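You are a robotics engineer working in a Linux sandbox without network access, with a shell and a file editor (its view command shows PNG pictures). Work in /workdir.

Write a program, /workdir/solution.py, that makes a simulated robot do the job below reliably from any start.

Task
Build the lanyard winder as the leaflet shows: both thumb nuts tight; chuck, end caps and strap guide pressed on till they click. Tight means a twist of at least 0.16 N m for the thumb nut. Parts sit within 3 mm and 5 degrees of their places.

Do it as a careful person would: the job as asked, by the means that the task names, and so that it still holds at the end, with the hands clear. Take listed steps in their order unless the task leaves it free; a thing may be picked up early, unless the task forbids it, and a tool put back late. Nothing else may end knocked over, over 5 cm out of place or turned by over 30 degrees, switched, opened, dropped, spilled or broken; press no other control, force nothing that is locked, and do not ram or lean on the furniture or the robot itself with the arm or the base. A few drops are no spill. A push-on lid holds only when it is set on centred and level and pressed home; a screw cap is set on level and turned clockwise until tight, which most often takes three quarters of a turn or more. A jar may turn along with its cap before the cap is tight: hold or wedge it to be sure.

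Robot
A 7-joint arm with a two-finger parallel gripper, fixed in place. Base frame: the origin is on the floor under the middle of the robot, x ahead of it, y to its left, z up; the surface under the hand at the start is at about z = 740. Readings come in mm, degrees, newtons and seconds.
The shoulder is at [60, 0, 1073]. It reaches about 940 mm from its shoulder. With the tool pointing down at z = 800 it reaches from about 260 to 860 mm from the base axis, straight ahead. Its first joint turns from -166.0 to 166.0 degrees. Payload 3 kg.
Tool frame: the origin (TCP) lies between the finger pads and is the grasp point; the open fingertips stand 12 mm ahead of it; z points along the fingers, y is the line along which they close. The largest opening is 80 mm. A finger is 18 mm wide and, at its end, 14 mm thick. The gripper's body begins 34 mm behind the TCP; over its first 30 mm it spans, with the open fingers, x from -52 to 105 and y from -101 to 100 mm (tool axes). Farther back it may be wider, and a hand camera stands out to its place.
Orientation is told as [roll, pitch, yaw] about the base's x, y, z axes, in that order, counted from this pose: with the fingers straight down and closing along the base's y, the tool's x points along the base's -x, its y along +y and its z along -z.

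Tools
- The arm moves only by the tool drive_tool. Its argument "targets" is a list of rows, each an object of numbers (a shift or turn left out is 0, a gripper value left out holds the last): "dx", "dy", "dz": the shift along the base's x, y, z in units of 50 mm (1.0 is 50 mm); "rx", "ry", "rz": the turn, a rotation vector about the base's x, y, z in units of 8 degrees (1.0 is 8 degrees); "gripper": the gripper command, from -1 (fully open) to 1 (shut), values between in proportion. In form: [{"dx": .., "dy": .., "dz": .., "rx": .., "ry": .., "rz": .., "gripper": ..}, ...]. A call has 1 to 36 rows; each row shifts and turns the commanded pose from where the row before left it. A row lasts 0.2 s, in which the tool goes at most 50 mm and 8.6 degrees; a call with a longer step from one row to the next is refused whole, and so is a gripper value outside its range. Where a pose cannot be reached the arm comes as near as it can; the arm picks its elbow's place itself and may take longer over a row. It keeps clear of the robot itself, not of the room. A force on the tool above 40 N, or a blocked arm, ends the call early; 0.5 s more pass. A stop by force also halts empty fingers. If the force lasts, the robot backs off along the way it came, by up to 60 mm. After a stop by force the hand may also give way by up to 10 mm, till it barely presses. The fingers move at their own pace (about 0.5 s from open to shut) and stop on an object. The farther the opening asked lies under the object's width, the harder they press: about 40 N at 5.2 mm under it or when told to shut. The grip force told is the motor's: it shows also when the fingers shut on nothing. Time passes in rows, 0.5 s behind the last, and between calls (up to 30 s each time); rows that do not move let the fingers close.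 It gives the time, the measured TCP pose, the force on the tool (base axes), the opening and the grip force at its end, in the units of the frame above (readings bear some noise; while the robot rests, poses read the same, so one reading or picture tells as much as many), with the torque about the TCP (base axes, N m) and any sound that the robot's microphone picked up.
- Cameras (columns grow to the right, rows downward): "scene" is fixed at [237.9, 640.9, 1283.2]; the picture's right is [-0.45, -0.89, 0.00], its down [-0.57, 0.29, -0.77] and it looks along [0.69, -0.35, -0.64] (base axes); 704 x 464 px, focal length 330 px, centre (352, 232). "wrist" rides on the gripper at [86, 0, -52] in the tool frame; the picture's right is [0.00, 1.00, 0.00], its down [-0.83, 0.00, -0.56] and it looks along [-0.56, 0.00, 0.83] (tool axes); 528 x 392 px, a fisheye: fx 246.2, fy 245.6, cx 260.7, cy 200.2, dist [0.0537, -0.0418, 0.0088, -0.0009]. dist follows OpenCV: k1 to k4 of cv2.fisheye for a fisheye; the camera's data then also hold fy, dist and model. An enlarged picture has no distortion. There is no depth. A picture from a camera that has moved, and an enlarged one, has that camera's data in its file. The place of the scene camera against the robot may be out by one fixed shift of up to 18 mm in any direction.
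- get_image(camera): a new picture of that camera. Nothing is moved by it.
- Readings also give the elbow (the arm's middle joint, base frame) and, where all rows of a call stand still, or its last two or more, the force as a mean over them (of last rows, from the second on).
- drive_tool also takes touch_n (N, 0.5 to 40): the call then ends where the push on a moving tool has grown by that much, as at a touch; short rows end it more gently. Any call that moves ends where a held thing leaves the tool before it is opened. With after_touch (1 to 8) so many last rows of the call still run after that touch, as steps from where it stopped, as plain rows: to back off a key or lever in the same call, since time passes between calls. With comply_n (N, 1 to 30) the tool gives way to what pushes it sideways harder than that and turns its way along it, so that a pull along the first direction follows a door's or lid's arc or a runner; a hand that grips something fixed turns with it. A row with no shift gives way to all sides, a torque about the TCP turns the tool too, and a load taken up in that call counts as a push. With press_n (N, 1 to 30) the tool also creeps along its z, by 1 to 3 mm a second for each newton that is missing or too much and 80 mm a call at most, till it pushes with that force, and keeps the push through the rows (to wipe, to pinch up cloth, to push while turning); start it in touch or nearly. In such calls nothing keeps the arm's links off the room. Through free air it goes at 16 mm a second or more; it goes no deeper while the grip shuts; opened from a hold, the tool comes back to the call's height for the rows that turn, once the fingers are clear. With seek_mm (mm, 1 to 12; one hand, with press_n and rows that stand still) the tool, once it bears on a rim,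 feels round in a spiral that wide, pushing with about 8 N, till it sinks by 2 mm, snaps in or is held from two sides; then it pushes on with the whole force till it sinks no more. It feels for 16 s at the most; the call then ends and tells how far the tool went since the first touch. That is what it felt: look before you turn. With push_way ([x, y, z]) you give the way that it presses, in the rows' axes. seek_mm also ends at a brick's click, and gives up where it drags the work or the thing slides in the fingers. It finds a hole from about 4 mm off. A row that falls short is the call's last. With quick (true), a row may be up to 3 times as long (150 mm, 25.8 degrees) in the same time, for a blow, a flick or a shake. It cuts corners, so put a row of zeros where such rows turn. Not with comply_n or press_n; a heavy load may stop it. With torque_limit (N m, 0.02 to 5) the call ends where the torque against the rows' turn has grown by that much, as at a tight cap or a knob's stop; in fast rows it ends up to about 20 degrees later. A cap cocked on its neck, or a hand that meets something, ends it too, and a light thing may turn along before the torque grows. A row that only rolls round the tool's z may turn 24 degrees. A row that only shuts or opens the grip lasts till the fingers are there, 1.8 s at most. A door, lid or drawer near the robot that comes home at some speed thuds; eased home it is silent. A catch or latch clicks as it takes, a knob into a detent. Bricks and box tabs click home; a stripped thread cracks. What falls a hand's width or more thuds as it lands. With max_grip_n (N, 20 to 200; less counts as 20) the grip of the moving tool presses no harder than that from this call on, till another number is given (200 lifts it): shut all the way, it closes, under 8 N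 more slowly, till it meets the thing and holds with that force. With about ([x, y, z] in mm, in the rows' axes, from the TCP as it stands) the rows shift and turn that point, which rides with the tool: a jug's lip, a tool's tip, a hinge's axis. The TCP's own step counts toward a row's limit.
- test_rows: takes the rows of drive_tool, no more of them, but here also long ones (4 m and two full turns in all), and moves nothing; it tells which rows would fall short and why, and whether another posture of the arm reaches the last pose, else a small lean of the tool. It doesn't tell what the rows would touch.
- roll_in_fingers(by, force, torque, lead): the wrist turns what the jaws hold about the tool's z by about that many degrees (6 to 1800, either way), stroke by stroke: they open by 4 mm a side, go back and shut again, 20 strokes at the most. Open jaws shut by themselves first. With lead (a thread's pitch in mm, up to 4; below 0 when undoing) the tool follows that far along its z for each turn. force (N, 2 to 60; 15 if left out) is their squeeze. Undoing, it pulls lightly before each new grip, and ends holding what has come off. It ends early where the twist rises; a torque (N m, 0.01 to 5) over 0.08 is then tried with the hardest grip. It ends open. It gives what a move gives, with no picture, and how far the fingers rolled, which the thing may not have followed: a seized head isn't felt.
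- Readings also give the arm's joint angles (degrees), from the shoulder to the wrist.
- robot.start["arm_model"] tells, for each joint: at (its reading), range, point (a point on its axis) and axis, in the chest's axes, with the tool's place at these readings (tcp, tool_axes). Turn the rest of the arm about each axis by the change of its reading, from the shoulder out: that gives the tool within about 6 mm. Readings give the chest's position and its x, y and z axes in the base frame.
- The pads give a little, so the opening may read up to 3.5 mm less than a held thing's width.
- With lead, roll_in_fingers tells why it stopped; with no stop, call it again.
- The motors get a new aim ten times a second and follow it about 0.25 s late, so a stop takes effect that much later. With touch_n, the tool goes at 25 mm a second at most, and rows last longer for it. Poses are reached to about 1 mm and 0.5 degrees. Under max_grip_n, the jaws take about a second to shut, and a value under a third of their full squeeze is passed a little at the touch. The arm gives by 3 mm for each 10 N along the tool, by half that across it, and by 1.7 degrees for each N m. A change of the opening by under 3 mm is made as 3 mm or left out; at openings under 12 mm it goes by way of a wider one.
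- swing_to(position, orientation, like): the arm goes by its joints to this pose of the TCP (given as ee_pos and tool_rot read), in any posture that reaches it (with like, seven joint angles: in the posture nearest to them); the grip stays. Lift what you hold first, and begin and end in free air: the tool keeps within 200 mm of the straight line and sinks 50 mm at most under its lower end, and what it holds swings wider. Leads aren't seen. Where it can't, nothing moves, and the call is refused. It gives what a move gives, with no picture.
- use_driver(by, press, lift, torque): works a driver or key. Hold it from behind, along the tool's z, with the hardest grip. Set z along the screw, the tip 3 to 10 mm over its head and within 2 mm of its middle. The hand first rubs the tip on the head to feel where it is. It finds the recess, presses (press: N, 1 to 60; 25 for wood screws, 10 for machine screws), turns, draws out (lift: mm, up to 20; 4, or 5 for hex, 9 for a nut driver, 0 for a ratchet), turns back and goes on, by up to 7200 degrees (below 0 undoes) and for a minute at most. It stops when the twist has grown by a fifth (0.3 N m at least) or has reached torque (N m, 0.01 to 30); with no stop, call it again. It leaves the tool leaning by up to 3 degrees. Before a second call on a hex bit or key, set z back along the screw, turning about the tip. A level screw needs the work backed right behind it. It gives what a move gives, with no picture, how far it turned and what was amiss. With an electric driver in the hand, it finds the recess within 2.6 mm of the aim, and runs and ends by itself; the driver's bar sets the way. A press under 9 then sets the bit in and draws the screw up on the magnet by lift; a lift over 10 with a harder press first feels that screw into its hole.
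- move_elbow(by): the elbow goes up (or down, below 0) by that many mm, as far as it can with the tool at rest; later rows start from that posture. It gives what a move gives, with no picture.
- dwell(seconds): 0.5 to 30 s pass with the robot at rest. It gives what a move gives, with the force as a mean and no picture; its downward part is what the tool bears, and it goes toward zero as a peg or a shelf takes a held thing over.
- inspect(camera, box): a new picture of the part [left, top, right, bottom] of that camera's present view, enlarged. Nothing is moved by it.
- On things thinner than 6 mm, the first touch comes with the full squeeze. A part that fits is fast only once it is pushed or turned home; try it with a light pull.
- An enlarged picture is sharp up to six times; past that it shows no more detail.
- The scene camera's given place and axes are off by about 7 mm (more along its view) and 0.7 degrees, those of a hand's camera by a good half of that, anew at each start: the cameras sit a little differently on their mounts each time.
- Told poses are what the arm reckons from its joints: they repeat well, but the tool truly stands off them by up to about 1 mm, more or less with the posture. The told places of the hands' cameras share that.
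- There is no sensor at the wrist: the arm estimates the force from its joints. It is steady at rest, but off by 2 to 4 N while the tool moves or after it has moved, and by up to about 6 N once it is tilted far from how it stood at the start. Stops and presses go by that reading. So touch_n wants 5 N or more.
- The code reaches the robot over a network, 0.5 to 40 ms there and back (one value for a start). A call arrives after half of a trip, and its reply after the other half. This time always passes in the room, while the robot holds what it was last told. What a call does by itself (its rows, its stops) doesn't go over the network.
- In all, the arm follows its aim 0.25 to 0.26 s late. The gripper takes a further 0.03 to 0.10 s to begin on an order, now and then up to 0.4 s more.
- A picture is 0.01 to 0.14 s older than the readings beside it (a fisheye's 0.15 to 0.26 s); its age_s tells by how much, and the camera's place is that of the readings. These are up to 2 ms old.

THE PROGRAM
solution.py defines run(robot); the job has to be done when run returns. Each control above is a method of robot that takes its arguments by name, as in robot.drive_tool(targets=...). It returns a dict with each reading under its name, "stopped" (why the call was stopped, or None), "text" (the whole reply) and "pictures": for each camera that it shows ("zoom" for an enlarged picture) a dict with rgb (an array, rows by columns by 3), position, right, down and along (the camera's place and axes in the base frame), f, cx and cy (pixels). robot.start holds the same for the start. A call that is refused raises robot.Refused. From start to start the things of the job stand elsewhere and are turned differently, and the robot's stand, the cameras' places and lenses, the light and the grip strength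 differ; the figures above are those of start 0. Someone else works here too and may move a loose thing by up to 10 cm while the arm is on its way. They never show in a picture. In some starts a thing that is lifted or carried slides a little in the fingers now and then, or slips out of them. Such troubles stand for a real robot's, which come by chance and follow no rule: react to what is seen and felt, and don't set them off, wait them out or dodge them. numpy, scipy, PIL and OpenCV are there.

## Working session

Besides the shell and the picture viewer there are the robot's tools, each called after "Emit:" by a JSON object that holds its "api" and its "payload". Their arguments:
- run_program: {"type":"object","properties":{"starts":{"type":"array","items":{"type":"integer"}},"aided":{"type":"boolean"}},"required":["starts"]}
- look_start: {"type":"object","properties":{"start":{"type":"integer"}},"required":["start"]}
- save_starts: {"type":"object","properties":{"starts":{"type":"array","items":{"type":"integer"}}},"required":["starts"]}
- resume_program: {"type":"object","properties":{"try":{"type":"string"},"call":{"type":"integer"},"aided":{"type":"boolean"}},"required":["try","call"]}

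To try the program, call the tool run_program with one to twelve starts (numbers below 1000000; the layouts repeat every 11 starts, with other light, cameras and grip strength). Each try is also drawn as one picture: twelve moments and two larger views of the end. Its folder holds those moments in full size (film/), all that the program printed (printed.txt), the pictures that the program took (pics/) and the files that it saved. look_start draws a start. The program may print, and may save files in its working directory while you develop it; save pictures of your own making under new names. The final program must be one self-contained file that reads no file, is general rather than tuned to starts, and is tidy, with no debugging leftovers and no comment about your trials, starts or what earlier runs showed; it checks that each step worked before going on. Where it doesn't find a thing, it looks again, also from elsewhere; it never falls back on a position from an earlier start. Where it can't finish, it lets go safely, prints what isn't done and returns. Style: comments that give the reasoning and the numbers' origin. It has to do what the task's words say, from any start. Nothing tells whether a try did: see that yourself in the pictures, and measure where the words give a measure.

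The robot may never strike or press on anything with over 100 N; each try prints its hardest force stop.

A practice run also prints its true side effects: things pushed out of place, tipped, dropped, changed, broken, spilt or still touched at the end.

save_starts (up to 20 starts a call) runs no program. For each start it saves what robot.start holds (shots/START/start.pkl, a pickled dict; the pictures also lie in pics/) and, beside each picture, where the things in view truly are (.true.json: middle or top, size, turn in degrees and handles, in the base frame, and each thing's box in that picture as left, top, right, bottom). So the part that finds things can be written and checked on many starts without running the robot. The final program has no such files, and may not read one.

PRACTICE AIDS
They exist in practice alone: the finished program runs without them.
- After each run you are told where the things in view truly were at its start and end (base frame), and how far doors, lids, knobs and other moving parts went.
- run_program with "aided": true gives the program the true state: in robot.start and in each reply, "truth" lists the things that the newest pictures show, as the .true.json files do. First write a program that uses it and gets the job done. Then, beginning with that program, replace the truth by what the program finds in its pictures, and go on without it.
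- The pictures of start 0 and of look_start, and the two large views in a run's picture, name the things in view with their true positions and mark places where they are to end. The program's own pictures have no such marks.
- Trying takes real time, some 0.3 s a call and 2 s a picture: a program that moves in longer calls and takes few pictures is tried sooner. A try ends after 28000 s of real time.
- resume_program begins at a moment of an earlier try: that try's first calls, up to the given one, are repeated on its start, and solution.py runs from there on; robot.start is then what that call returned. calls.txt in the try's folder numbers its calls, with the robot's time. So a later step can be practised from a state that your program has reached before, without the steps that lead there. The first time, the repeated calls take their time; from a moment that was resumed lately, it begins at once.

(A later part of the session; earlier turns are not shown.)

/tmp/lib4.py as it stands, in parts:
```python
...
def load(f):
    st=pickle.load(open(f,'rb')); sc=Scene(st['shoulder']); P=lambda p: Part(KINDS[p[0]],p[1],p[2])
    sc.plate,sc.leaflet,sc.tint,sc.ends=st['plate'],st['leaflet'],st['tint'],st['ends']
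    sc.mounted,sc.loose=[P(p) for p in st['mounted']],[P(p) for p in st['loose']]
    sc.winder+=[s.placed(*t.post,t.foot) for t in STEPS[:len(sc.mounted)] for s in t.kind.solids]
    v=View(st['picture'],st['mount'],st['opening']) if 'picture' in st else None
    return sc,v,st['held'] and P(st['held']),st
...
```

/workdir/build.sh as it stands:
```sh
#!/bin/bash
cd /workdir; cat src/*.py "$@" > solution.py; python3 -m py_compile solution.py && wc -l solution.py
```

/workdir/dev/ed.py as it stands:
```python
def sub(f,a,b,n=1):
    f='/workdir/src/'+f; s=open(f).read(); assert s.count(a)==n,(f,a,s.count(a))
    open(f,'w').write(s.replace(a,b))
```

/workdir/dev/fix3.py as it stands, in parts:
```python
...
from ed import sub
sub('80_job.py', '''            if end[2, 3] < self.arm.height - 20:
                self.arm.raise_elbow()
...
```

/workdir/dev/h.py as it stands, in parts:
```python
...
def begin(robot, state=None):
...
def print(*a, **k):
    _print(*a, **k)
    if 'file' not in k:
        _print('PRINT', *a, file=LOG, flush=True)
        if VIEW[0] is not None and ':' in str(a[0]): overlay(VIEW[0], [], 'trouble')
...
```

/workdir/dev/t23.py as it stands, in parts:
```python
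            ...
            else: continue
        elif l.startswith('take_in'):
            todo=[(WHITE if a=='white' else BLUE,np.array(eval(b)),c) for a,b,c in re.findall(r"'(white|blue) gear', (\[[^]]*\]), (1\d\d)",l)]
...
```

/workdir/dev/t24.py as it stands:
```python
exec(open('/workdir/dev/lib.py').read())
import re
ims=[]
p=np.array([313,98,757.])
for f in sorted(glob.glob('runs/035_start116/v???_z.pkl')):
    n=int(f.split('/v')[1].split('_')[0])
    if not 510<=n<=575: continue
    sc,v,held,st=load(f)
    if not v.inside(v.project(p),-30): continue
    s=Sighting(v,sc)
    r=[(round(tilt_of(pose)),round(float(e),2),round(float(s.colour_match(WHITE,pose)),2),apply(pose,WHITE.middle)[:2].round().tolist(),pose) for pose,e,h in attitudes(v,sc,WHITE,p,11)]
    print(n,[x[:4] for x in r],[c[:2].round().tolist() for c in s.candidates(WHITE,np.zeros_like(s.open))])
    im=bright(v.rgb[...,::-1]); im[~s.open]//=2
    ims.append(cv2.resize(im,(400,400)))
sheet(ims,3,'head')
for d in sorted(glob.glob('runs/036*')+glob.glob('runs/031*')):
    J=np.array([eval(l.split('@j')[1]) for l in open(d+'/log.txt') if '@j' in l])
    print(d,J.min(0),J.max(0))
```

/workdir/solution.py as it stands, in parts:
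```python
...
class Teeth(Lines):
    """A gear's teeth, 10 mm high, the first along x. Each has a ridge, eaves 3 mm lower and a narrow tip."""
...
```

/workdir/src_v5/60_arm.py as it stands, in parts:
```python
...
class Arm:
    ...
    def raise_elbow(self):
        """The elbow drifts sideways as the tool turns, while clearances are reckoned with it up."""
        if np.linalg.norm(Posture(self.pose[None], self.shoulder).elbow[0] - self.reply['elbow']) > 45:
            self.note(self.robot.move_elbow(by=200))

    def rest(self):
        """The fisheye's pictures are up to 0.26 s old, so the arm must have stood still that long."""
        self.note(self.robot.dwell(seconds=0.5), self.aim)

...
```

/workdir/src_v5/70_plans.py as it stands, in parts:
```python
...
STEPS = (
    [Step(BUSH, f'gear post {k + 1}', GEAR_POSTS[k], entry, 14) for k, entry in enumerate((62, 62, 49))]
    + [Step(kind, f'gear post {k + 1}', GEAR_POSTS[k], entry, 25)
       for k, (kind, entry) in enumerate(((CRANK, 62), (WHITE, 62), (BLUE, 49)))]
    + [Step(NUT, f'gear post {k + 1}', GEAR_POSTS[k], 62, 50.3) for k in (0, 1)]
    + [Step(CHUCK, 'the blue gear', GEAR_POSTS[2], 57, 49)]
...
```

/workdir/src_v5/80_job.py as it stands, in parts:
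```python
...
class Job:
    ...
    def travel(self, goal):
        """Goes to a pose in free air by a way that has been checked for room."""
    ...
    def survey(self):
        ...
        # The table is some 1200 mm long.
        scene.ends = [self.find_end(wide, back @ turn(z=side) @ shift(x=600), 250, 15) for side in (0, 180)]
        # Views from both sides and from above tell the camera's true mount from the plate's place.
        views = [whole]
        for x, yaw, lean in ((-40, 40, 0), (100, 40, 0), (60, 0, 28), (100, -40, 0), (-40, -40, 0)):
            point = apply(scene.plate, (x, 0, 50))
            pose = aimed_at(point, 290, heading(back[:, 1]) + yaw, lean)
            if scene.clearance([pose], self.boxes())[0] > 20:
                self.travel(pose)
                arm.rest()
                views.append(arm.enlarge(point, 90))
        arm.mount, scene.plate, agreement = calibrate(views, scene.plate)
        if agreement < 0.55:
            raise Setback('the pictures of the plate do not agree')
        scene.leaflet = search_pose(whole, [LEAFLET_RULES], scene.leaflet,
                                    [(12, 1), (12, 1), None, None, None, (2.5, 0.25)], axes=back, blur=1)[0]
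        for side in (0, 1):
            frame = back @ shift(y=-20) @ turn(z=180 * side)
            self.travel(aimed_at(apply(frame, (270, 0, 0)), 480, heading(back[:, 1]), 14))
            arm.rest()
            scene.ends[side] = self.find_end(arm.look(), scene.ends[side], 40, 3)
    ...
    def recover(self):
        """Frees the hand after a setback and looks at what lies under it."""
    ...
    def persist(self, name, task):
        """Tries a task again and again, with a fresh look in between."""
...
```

View /workdir/v/head.png

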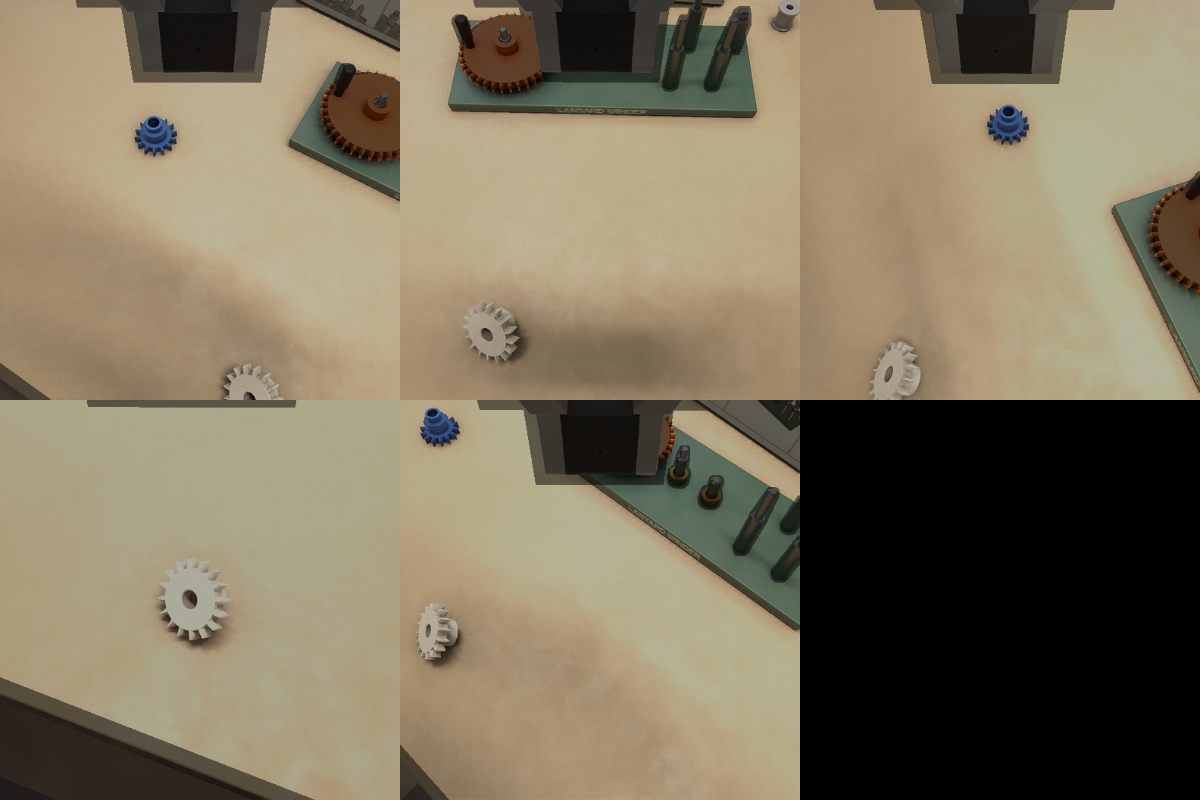

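```bash
cd /workdir && cat > dev/fix8.py <<'E'
import sys
sys.path.insert(0, 'dev')
from ed import sub
sub('80_job.py', '''                self.travel(pose)
                self.arm.rest()
                return True
''', '''                self.travel(pose)
                self.arm.raise_elbow()
                self.arm.rest()
                return True
''')
E
python dev/fix8.py; cat > dev/r2.py <<'E'
def run(robot):
    f = min(('/workdir/runs/035_start114/s_drop4.pkl', '/workdir/runs/035_start116/s_drop4.pkl'),
            key=lambda f: np.abs(pickle.load(open(f, 'rb'))['shoulder'][2] - robot.start['chest position'][2]))
    f = WHICH
    job = begin(robot, f)
    step = STEPS[4]; job.held = None
    try:
        job.recover()
        job.persist(step.name, partial(job.fit, step)); print('OK')
    except Exception: print(traceback.format_exc())
E
echo "WHICH='/workdir/runs/035_start114/s_drop4.pkl'" > dev/w.py; ./build.sh dev/h.py dev/r2.py dev/w.py
```

```text
2259 solution.py
```

Emit:
{"api": "resume_program", "payload": {"try": "035_start114", "call": 372}}

```text
start 114: the program ran to its end; ended at 652 s after 104 calls; force stops 0; side effects: none; picture: runs/037_start114/film.png
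truly, at the start (base frame, mm): brass bush middle [463.0, 216.0, 745.0], turned -148.0 degrees; brass bush middle [441.0, 11.0, 745.0], turned -2.0 degrees; brass bush middle [718.0, 268.0, 745.0], turned -5.0 degrees; crank wheel middle [824.0, 417.0, 765.0], turned -38.0 degrees; white gear middle [580.0, 412.0, 752.0], turned -96.0 degrees; blue gear middle [573.0, 554.0, 756.0], turned -33.0 degrees; guide roller middle [785.0, -166.0, 754.0], turned 2.0 degrees; guide roller middle [642.0, -195.0, 754.0], turned -2.0 degrees; guide roller middle [589.0, -213.0, 754.0], turned 135.0 degrees; thumb nut middle [495.0, -73.0, 747.0], turned 39.0 degrees; thumb nut middle [665.0, -433.0, 747.0], turned -77.0 degrees; card chuck middle [471.0, -294.0, 752.0], turned 165.0 degrees; end cap middle [762.0, 17.0, 747.0], turned -144.0 degrees; end cap middle [744.0, -103.0, 747.0], turned 128.0 degrees; end cap middle [561.0, -410.0, 747.0], turned 5.0 degrees; strap guide middle [698.0, -365.0, 750.0], turned 38.0 degrees
truly, at the end (base frame, mm): brass bush middle [620.0, 46.0, 759.0], turned 34.0 degrees; crank wheel middle [620.0, 170.0, 790.0], turned -91.0 degrees; white gear middle [620.0, 91.0, 777.0], turned -54.0 degrees; blue gear middle [573.0, 554.0, 756.0], turned -33.0 degrees; thumb nut middle [495.0, -73.0, 747.0], turned 39.0 degrees; thumb nut middle [665.0, -433.0, 747.0], turned -77.0 degrees; end cap middle [762.0, 17.0, 747.0], turned -144.0 degrees; end cap middle [744.0, -103.0, 747.0], turned 128.0 degrees; end cap middle [561.0, -410.0, 747.0], turned 5.0 degrees; strap guide middle [698.0, -365.0, 750.0], turned 38.0 degrees; winder base middle [620.0, 60.0, 795.0], turned -90.0 degrees; winder leaflet middle [885.0, 102.0, 873.0],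 turned -90.0 degrees
OK
```

```bash
cd /workdir && grep -v '^  #' runs/037_start114/log.txt | cut -c1-200; echo "WHICH='/workdir/runs/035_start116/s_drop4.pkl'" > dev/w.py; ./build.sh dev/h.py dev/r2.py dev/w.py
```

```text
winder_in 0.73 [-0.12  0.44 -0.17]
take_in [('end cap', [762.0, 17.0, 747.0], 0, np.float64(1.3)), ('white gear', [612.0, 308.0, 752.0], 180, np.float64(0.84))]
take_in [('end cap', [762.0, 17.0, 747.0], 0, np.float64(1.36)), ('white gear', [611.0, 308.0, 752.0], 180, np.float64(0.87))]
take_in [('end cap', [744.0, -105.0, 747.0], 0, np.float64(1.19)), ('white gear', [619.0, 311.0, 757.0], 134, np.float64(0.93))]
find_askew white gear [615.3 131.1 753.6] (array([610.82, 306.81, 753.33]), 179)
===== white gear on gear post 2 real 316 cpu 4
pick white gear [610.82 306.81 753.33] lean 0 cost 3 drop
picked True [610.82 306.81 753.33]
see_held 0.30191986768356077 shift [0.38 0.34 0.33] turn [ 0.06 -0.7  -0.2 ]
take_in []
take_in [('blue gear', [574.0, 554.0, 756.0], 0, np.float64(1.14)), ('white gear', [473.0, 356.0, 757.0], 134, np.float64(0.76))]
take_in [('blue gear', [573.0, 553.0, 756.0], 0, np.float64(1.09)), ('white gear', [473.0, 356.0, 757.0], 134, np.float64(0.81))]
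take_in [('blue gear', [573.0, 553.0, 756.0], 0, np.float64(1.13))]
find_askew white gear [480.99 359.85 757.03] None
take_in [('blue gear', [574.0, 553.0, 756.0], 0, np.float64(1.02)), ('white gear', [473.0, 356.0, 757.0], 134, np.float64(0.87))]
take_in [('white gear', [473.0, 356.0, 757.0], 134, np.float64(0.76))]
pick white gear [472.51 356.03 757.18] lean 33 cost 37 drop
picked True [471.7  355.72 756.77]
see_held 0.5576953920411881 shift [-0.05 -0.02 -0.34] turn [-6.05 -0.19 -0.38]
take_in [('white gear', [483.0, 356.0, 752.0], 0, np.float64(1.02))]
pick white gear [483.14 355.88 751.61] lean 10 cost 10 
picked True [482.63 355.69 751.97]
== state held4 call 464
see_held 0.5261295051589192 shift [-0.01  0.36 -0.05] turn [-0.25 -0.11  0.23]
winder_in 0.68 [ 0.03 -0.56 -0.2 ]
lined up white gear on gear post 2 uvz [-31.77  -0.56  24.8 ] tilt 0.0 yaw 124.7 home z 789.7
== state lined4 call 470
winder_in 0.77 [ 0.31 -0.75 -0.15]
see_mounted uvz [-31.51  -0.77  24.42] tilt 0.0 yaw -10.1 above -0.43 agree 0.63
== state done4 call 476
PRINT OK
2259 solution.py
```

Emit:
{"api": "resume_program", "payload": {"try": "035_start116", "call": 479}}

```text
start 116: the program ran to its end; ended at 855 s after 109 calls; force stops 0; side effects: none; picture: runs/038_start116/film.png
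truly, at the start (base frame, mm): brass bush middle [502.0, 55.0, 745.0], turned -63.0 degrees; brass bush middle [442.0, 195.0, 745.0], turned -32.0 degrees; brass bush middle [536.0, 440.0, 745.0], turned 87.0 degrees; crank wheel middle [738.0, 415.0, 765.0], turned -89.0 degrees; white gear middle [591.0, 271.0, 752.0], turned -50.0 degrees; blue gear middle [503.0, 303.0, 756.0], turned -21.0 degrees; guide roller middle [618.0, -254.0, 754.0], turned -125.0 degrees; guide roller middle [703.0, -219.0, 754.0], turned -65.0 degrees; guide roller middle [492.0, -298.0, 754.0], turned 122.0 degrees; thumb nut middle [737.0, -287.0, 747.0], turned 168.0 degrees; thumb nut middle [395.0, -285.0, 747.0], turned -8.0 degrees; card chuck middle [508.0, -488.0, 752.0], turned 81.0 degrees; end cap middle [535.0, -238.0, 747.0], turned -96.0 degrees; end cap middle [526.0, -388.0, 747.0], turned 156.0 degrees; strap guide middle [653.0, -328.0, 750.0], turned 72.0 degrees
truly, at the end (base frame, mm): brass bush middle [620.0, -5.0, 759.0], turned 119.0 degrees; crank wheel middle [620.0, 120.0, 790.0], turned -91.0 degrees; white gear middle [620.0, 41.0, 777.0], turned 171.0 degrees; blue gear middle [487.0, 315.0, 756.0], turned -23.0 degrees; guide roller middle [618.0, -254.0, 754.0], turned -125.0 degrees; guide roller middle [703.0, -219.0, 754.0], turned -65.0 degrees; guide roller middle [492.0, -298.0, 754.0], turned 122.0 degrees; thumb nut middle [737.0, -287.0, 747.0], turned 168.0 degrees; thumb nut middle [395.0, -285.0, 747.0], turned -8.0 degrees; card chuck middle [508.0, -488.0, 752.0], turned 81.0 degrees; end cap middle [535.0, -238.0, 747.0], turned -96.0 degrees; end cap middle [526.0, -388.0, 747.0], turned 156.0 degrees; strap guide middle [653.0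, -328.0, 750.0], turned 72.0 degrees; winder base middle [620.0, 10.0, 795.0], turned -90.0 degrees; winder leaflet middle [843.0, 59.0, 873.0], turned -95.0 degrees
white gear on gear post 2: the white gear left the fingers
OK
```

```bash
cd /workdir && grep -v '^  #' runs/038_start116/log.txt | cut -c1-200; sed "s#runs/035_start116#runs/037_start114#; s/510<=n<=575/400<=n<=450/; s/313,98,757/473,356,757/" dev/t24.py | sed '/^for d in/,$d' | sed 's/    ims.append(cv2.resize(im,(400,400)))/    im=draw(v,[(WHITE.shapes,r[1][4])]); c=v.project(p).astype(int); h=int(v.focal[0]*40\/np.linalg.norm(v.camera[:3,3]-p)); ims.append(cv2.resize(bright(im[max(c[1]-h,0):c[1]+h,max(c[0]-h,0):c[0]+h]),(300,300),interpolation=cv2.INTER_NEAREST))/; s/sheet(ims,3/sheet(ims,4/' > dev/t25.py; python dev/t25.py
```

```text
winder_in 0.75 [-0.08  0.52 -0.27]
take_in []
take_in []
take_in []
find_askew white gear [611.6  107.7  753.38] None
===== white gear on gear post 2 real 396 cpu 2
take_in [('blue gear', [487.0, 315.0, 755.0], 0, np.float64(0.95))]
take_in [('blue gear', [488.0, 315.0, 755.0], 0, np.float64(1.09)), ('white gear', [313.0, 97.0, 757.0], 134, np.float64(0.9))]
take_in [('white gear', [314.0, 98.0, 757.0], 134, np.float64(0.86))]
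pick white gear [313.75  98.17 757.02] lean 33 cost 39 drop
picked True [313.28  97.65 756.68]
see_held 0.5105326870677823 shift [ 0.2  -0.22 -0.49] turn [-4.94  0.2   1.4 ]
take_in [('white gear', [331.0, 373.0, 751.0], 0, np.float64(1.04))]
pick white gear [331.4  373.26 751.41] lean 10 cost 12 
picked True [332.17 372.47 751.8 ]
== state held4 call 541
PRINT white gear on gear post 2: the white gear left the fingers
take_in [('blue gear', [488.0, 315.0, 755.0], 0, np.float64(1.11)), ('white gear', [466.0, 227.0, 751.0], 0, np.float64(0.99))]
take_in [('white gear', [466.0, 227.0, 751.0], 0, np.float64(1.06))]
===== white gear on gear post 2 real 489 cpu 31
winder_in 0.84 [ 0.3  -0.25 -0.05]
see_mounted uvz [-31.57  -0.14  31.  ] tilt 0.0 yaw -6.2 above 6.05 agree 0.07
winder_in 0.83 [ 0.5  -0.44  0.25]
see_mounted uvz [-31.23  -0.29  24.28] tilt 0.0 yaw -1.7 above -0.97 agree 0.08
winder_in 0.79 [ 0.24 -0.41 -0.03]
see_mounted uvz [-31.63  -0.51  23.41] tilt 0.0 yaw 4.5 above -1.56 agree 0.08
take_in [('blue gear', [487.0, 314.0, 755.0], 0, np.float64(1.12)), ('white gear', [466.0, 227.0, 751.0], 0, np.float64(1.0))]
pick white gear [466.06 226.51 751.39] lean 10 cost 12 
picked True [465.6  225.92 751.7 ]
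== state held4 call 576
see_held 0.49357011891107777 shift [-0.24 -0.15 -0.04] turn [0.27 0.2  0.04]
winder_in 0.57 [-0.1  -0.47  0.23]
lined up white gear on gear post 2 uvz [-31.9   -0.47  25.23] tilt 0.0 yaw -9.7 home z 789.3
== state lined4 call 582
winder_in 0.79 [ 0.   -0.44  0.05]
see_mounted uvz [-31.84  -0.62  24.95] tilt 0.0 yaw -7.3 above -0.10 agree 0.60
== state done4 call 588
PRINT OK
402 [(0, 0.16, 0.3, [484.0, 354.0]), (134, 0.21, 0.31, [473.0, 360.0]), (180, 0.17, 0.45, [478.0, 359.0])] [[482.0, 368.0]]
410 [(0, 0.22, 0.48, [482.0, 353.0]), (134, 0.45, 0.74, [472.0, 356.0]), (180, 0.15, 0.39, [483.0, 349.0])] [[475.0, 362.0]]
413 [(0, 0.15, 0.34, [466.0, 346.0]), (134, 0.45, 0.78, [473.0, 356.0]), (180, 0.17, 0.48, [462.0, 353.0])] [[475.0, 363.0]]
416 [(0, 0.27, 0.4, [470.0, 347.0]), (134, 0.48, 0.88, [473.0, 356.0]), (180, 0.22, 0.5, [467.0, 348.0])] [[471.0, 364.0]]
419 [(0, 0.08, 0.62, [467.0, 363.0]), (134, 0.58, 0.77, [473.0, 356.0]), (180, 0.21, 0.69, [468.0, 363.0])] [[476.0, 360.0]]
422 [(0, 0.17, 0.66, [468.0, 364.0]), (134, 0.49, 0.78, [472.0, 355.0]), (180, 0.15, 0.7, [468.0, 363.0])] [[474.0, 360.0]]
425 [(0, 0.14, 0.26, [466.0, 346.0]), (134, 0.47, 0.74, [472.0, 356.0]), (180, 0.16, 0.37, [473.0, 347.0])] [[476.0, 362.0]]
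432 [(0, 0.17, 0.12, [475.0, 353.0]), (134, 0.52, 0.46, [472.0, 356.0]), (180, 0.11, 0.21, [483.0, 355.0])] [[443.0, 397.0]]
444 [(0, 0.21, 0.38, [479.0, 348.0]), (134, 0.32, 0.59, [477.0, 354.0]), (180, 0.35, 0.68, [481.0, 355.0])] [[484.0, 366.0]]
```

View /workdir/v/head.png

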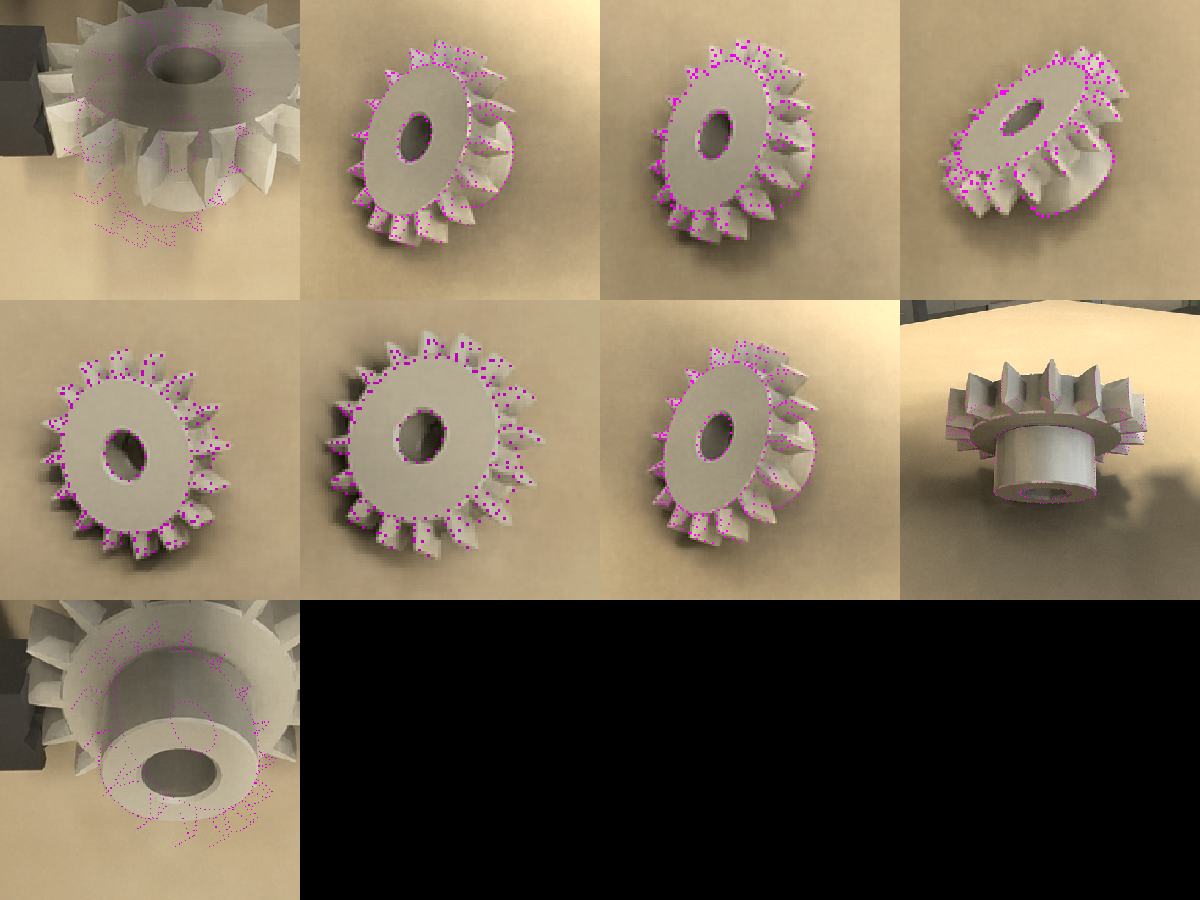

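```bash
cd /workdir && sed -i "s#elif l.startswith('take_in'):#elif l.startswith('take_in') and os.path.exists('%s/v%03d_z.pkl'%(d,n)):#" dev/t26.py; time python dev/t26.py 'runs/036*' 'runs/031_start10[0-9]' 2>&1 | cut -c1-200 | tail -70; df -h /workdir | tail -1
```

```text
031_start100 33 NEW thumb nut [475.  41. 748.] 0 1.19 there: [('thumb nut', 0)]
6 views
031_start101 34 NEW roller [ 505. -633.  754.] 0 1.12 there: [('roller', 0)]
031_start101 35 NEW white gear [622. -78. 752.] 0 1.17 there: [('white gear', 0)]
7 views
031_start102 34 NEW thumb nut [ 316. -370.  747.] 0 1.04 there: [('roller', 0)]
031_start102 34 NEW thumb nut [ 442. -632.  747.] 0 0.84 there: [('roller', 0)]
8 views
8 views
7 views
031_start105 33 NEW roller [ 703. -221.  754.] 0 1.18 there: [('roller', 0)]
031_start105 34 NEW brass bush [442. 199. 745.] 0 1.05 there: [('brass bush', 0)]
9 views
031_start106 28 NEW brass bush [ 706. -158.  750.] 90 0.68 there: []
031_start106 37 NEW brass bush [726. 356. 750.] 89 1.31 there: [('brass bush', 0)]
031_start106 37 NEW white gear [408. 427. 751.] 0 0.98 there: [('white gear', 0)]
031_start106 95 NEW crank wheel [621. 558. 764.] 0 0.80 there: []
11 views
031_start107 33 NEW roller [ 718. -375.  754.] 0 1.15 there: [('roller', 0)]
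11 views
031_start108 610 NEW end cap [ 514. -155.  746.] 0 1.32 there: [('end cap', 0)]
8 views
031_start109 33 NEW roller [ 663. -123.  754.] 0 0.86 there: [('roller', 0)]
031_start109 37 NEW blue gear [701. 585. 756.] 180 0.69 there: []
031_start109 67 NEW crank wheel [725. 448. 765.] 0 1.01 there: [('crank wheel', 0)]
031_start109 99 NEW crank wheel [711. 442. 765.] 0 0.89 there: []
11 views
036_start121 212 NEW thumb nut [ 385. -165.  746.] 0 1.20 there: [('thumb nut', 0)]
036_start121 497 NEW roller [ 501. -270.  753.] 0 1.11 there: [('roller', 0)]
036_start121 527 NEW end cap [ 511. -128.  746.] 180 1.23 there: [('end cap', 0)]
036_start121 527 NEW roller [ 501. -459.  753.] 0 1.05 there: [('roller', 0)]
23 views
036_start122 33 NEW thumb nut [474.  44. 747.] 0 1.04 there: [('thumb nut', 0)]
036_start122 337 NEW strap guide [ 754. -138.  750.] 90 0.82 there: [('strap guide', 90)]
036_start122 438 NEW end cap [ 606. -142.  747.] 0 1.23 there: [('end cap', 0)]
036_start122 438 NEW roller [ 434. -176.  754.] 0 1.13 there: [('roller', 0)]
23 views
036_start123 33 NEW roller [ 504. -631.  754.] 0 1.04 there: [('roller', 0)]
036_start123 34 NEW white gear [620. -79. 752.] 0 1.19 there: [('white gear', 0)]
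036_start123 194 NEW blue gear [ 715. -172.  756.] 0 0.97 there: [('blue gear', 0)]
036_start123 448 NEW roller [ 506. -633.  754.] 0 1.19 there: [('roller', 0)]
036_start123 589 NEW strap guide [ 407. -692.  750.] 90 1.16 there: [('strap guide', 90)]
26 views
036_start124 34 NEW roller [ 312. -374.  754.] 0 0.98 there: [('roller', 0)]
036_start124 34 NEW roller [ 440. -633.  754.] 0 0.84 there: [('roller', 0)]
036_start124 344 NEW roller [ 312. -376.  754.] 0 1.10 there: [('roller', 0)]
036_start124 442 NEW strap guide [ 160. -728.  750.] 89 1.13 there: [('strap guide', 90)]
036_start124 559 NEW end cap [ 358. -599.  748.] 90 1.26 there: [('end cap', 0)]
25 views
/dev/vda        252G   11G   71G  13% /
real	1m30.755s
user	2m43.600s
sys	0m1.497s
```

```bash
cd /workdir; ls -d runs/*start53*; for d in runs/*start53*; do echo $d; tail -5 $d/printed.txt | cut -c1-300; done
```

```text
runs/028_start53
runs/028_start53
white gear on gear post 2: no white gear can be found or reached
white gear on gear post 2: no white gear can be found or reached
white gear on gear post 2: no white gear can be found or reached
Stopped: white gear on gear post 2 failed 8 times. Not done: white gear on gear post 2; blue gear on gear post 3; thumb nut on gear post 1; thumb nut on gear post 2; chuck on the blue gear; roller on roller post 1; roller on roller post 2; roller on roller post 3; end cap on roller post 1; end cap o
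real 849 cpu 228
```

```bash
cd /workdir && cat src/10_head.py; sed -n 280,305p src/80_job.py
```

```text
"""Builds the lanyard winder as its leaflet shows.

The leaflet's order is: three bushes, crank wheel, white gear, blue gear, two thumb nuts, chuck, three
rollers, three end caps, strap guide. Everything is found with the hand's camera, by laying the edges of
known shapes over its pictures; the plate's posts also serve to calibrate that camera. Each part is looked
at just before it is taken, stood up or brought nearer if need be, lined up with its post in one picture
of both, lowered by feel, made fast, and then checked in a picture. What goes wrong is tried again after
a fresh look.
"""
import copy
import itertools
import math
from functools import partial

import cv2
import numpy as np
from scipy.ndimage import map_coordinates, maximum_filter
from scipy.spatial.distance import cdist
from scipy.spatial.transform import Rotation

TABLE = 740.0  # The table's height as given; the plate's fit then tells it exactly.


# ---------------------------------------------------------------- poses
# A pose is a 4 x 4 matrix, in mm. Angles are in degrees throughout.


def shift(x=0.0, y=0.0, z=0.0):
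    pose = np.eye(4)
    pose[:3, 3] = x, y, z
    return pose


def turn(x=0.0, y=0.0, z=0.0):
    """The pose that turns by this rotation vector."""
    pose = np.eye(4)
    pose[:3, :3] = cv2.Rodrigues(np.radians([x, y, z]).astype(float))[0]
    return pose


def inverse(pose):
    out = np.eye(4)
    out[:3, :3] = pose[:3, :3].T
    out[:3, 3] = -pose[:3, :3].T @ pose[:3, 3]
    return out


def apply(pose, points):
    return np.asarray(points, float) @ pose[:3, :3].T + pose[:3, 3]


def rotation_vector(pose):
    return Rotation.from_matrix(pose[:3, :3]).as_rotvec(degrees=True)


def difference(start, goal):
    """The shift and the rotation vector, in base axes, that lead from one pose to another."""
    return goal[:3, 3] - start[:3, 3], rotation_vector(goal @ inverse(start))


def between(start, goal, share):
    step, spin = difference(start, goal)
    pose = turn(*spin * share) @ start
    pose[:3, 3] = start[:3, 3] + step * share
    return pose


def moved_to(pose, point):
    out = pose.copy()
    out[:3, 3] = point
    return out


def heading(vector):
    return math.degrees(math.atan2(vector[1], vector[0]))


def wrap(angle, period=360.0):
    return (angle + period / 2) % period - period / 2


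def tilt_of(pose):
    return math.degrees(math.acos(np.clip(pose[2, 2], -1, 1)))


DOWN = np.diag([-1.0, 1.0, -1.0, 1.0])


def tool_pose(point, yaw, lean=0.0):
    """Fingers down at yaw, then leant about their closing line; a lean above 0 lifts the camera."""
    return shift(*point) @ turn(z=yaw) @ turn(y=lean) @ DOWN
        arm.close()
        # A part that is only to be set down again may also be held by a rim that is a little wider, and one
        # that lay askew by whatever came between the pads; nothing in the kit is thinner than 9 mm.
        width = max(arm.opening, 9) if part.askew else grasp.width
        if not -4.5 < arm.opening - width < (2 if grasp.drop is None else 7) or arm.reply['gripper_force'] < 15:
            arm.grip(grasp.opening)
            raise Setback(f'the jaws did not close on the {kind.name}')
        scene.loose.remove(part)
        scene.shunned.clear()
        self.in_vain.clear()
        # The hand stands up to 1 mm off its aim; the jaws draw the part along only in their own direction.
        off = apply(inverse(tool), arm.pose[:3, 3]) * [1, 0, 1]
        self.held, self.width = Part(kind, gripped(part, tool @ shift(*off))), width
        self.lift(hover_over(part, grasp)[2, 3] - tool[2, 3] + 10)
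        return True

    def see_held(self, view):
        """Fits the held part's pose anew, since it may have slid or swung between the pads; gives its agreement."""
        kind, pose = self.held.kind, view.tool @ self.held.pose
        pivot, fits = apply(inverse(self.held.pose), (0, 0, 0)), []
        # A shift along the line of sight hardly shows, so the freer guesses have to fit clearly better.
        for across, along, swing, handicap in ((0, 0, 0, 0), (0, 12, 24, 0.05), (12, 12, 24, 0.1)):
            guess = search_pose(view, kind.solids, pose, [(across, 1), None, (along, 1), None, (swing, 3), None],
                                (), pivot, view.tool, blur=3)[0]
            if kind.teeth:
                guess = spin_gear(view, kind, guess, [], anew=False)
```

```bash
cd /workdir
awk 'length>120' src/*.py; timeout 500 python dev/t8.py "range(0,60,4)" 2>&1 | tail -18 | cut -c1-200; ./build.sh; python -m pyflakes solution.py 2>&1 | head; rm -rf src_v6; cp -r src src_v6
```

```text
0  15 strap guide: drag(r748 t0 c6 [-68. -18.] 0s); 6s
4  5s
8  7s
12  7s
16  6s
20  6s
24  6s
28  5s
32  4 white gear: drag(r886 t52 c98 [-18. -68.] 0s); 8s
36  7s
40  6s
44  7s
48  5s
52  6s
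56  7s
2081 solution.py
python3.13: No module named pyflakes
```

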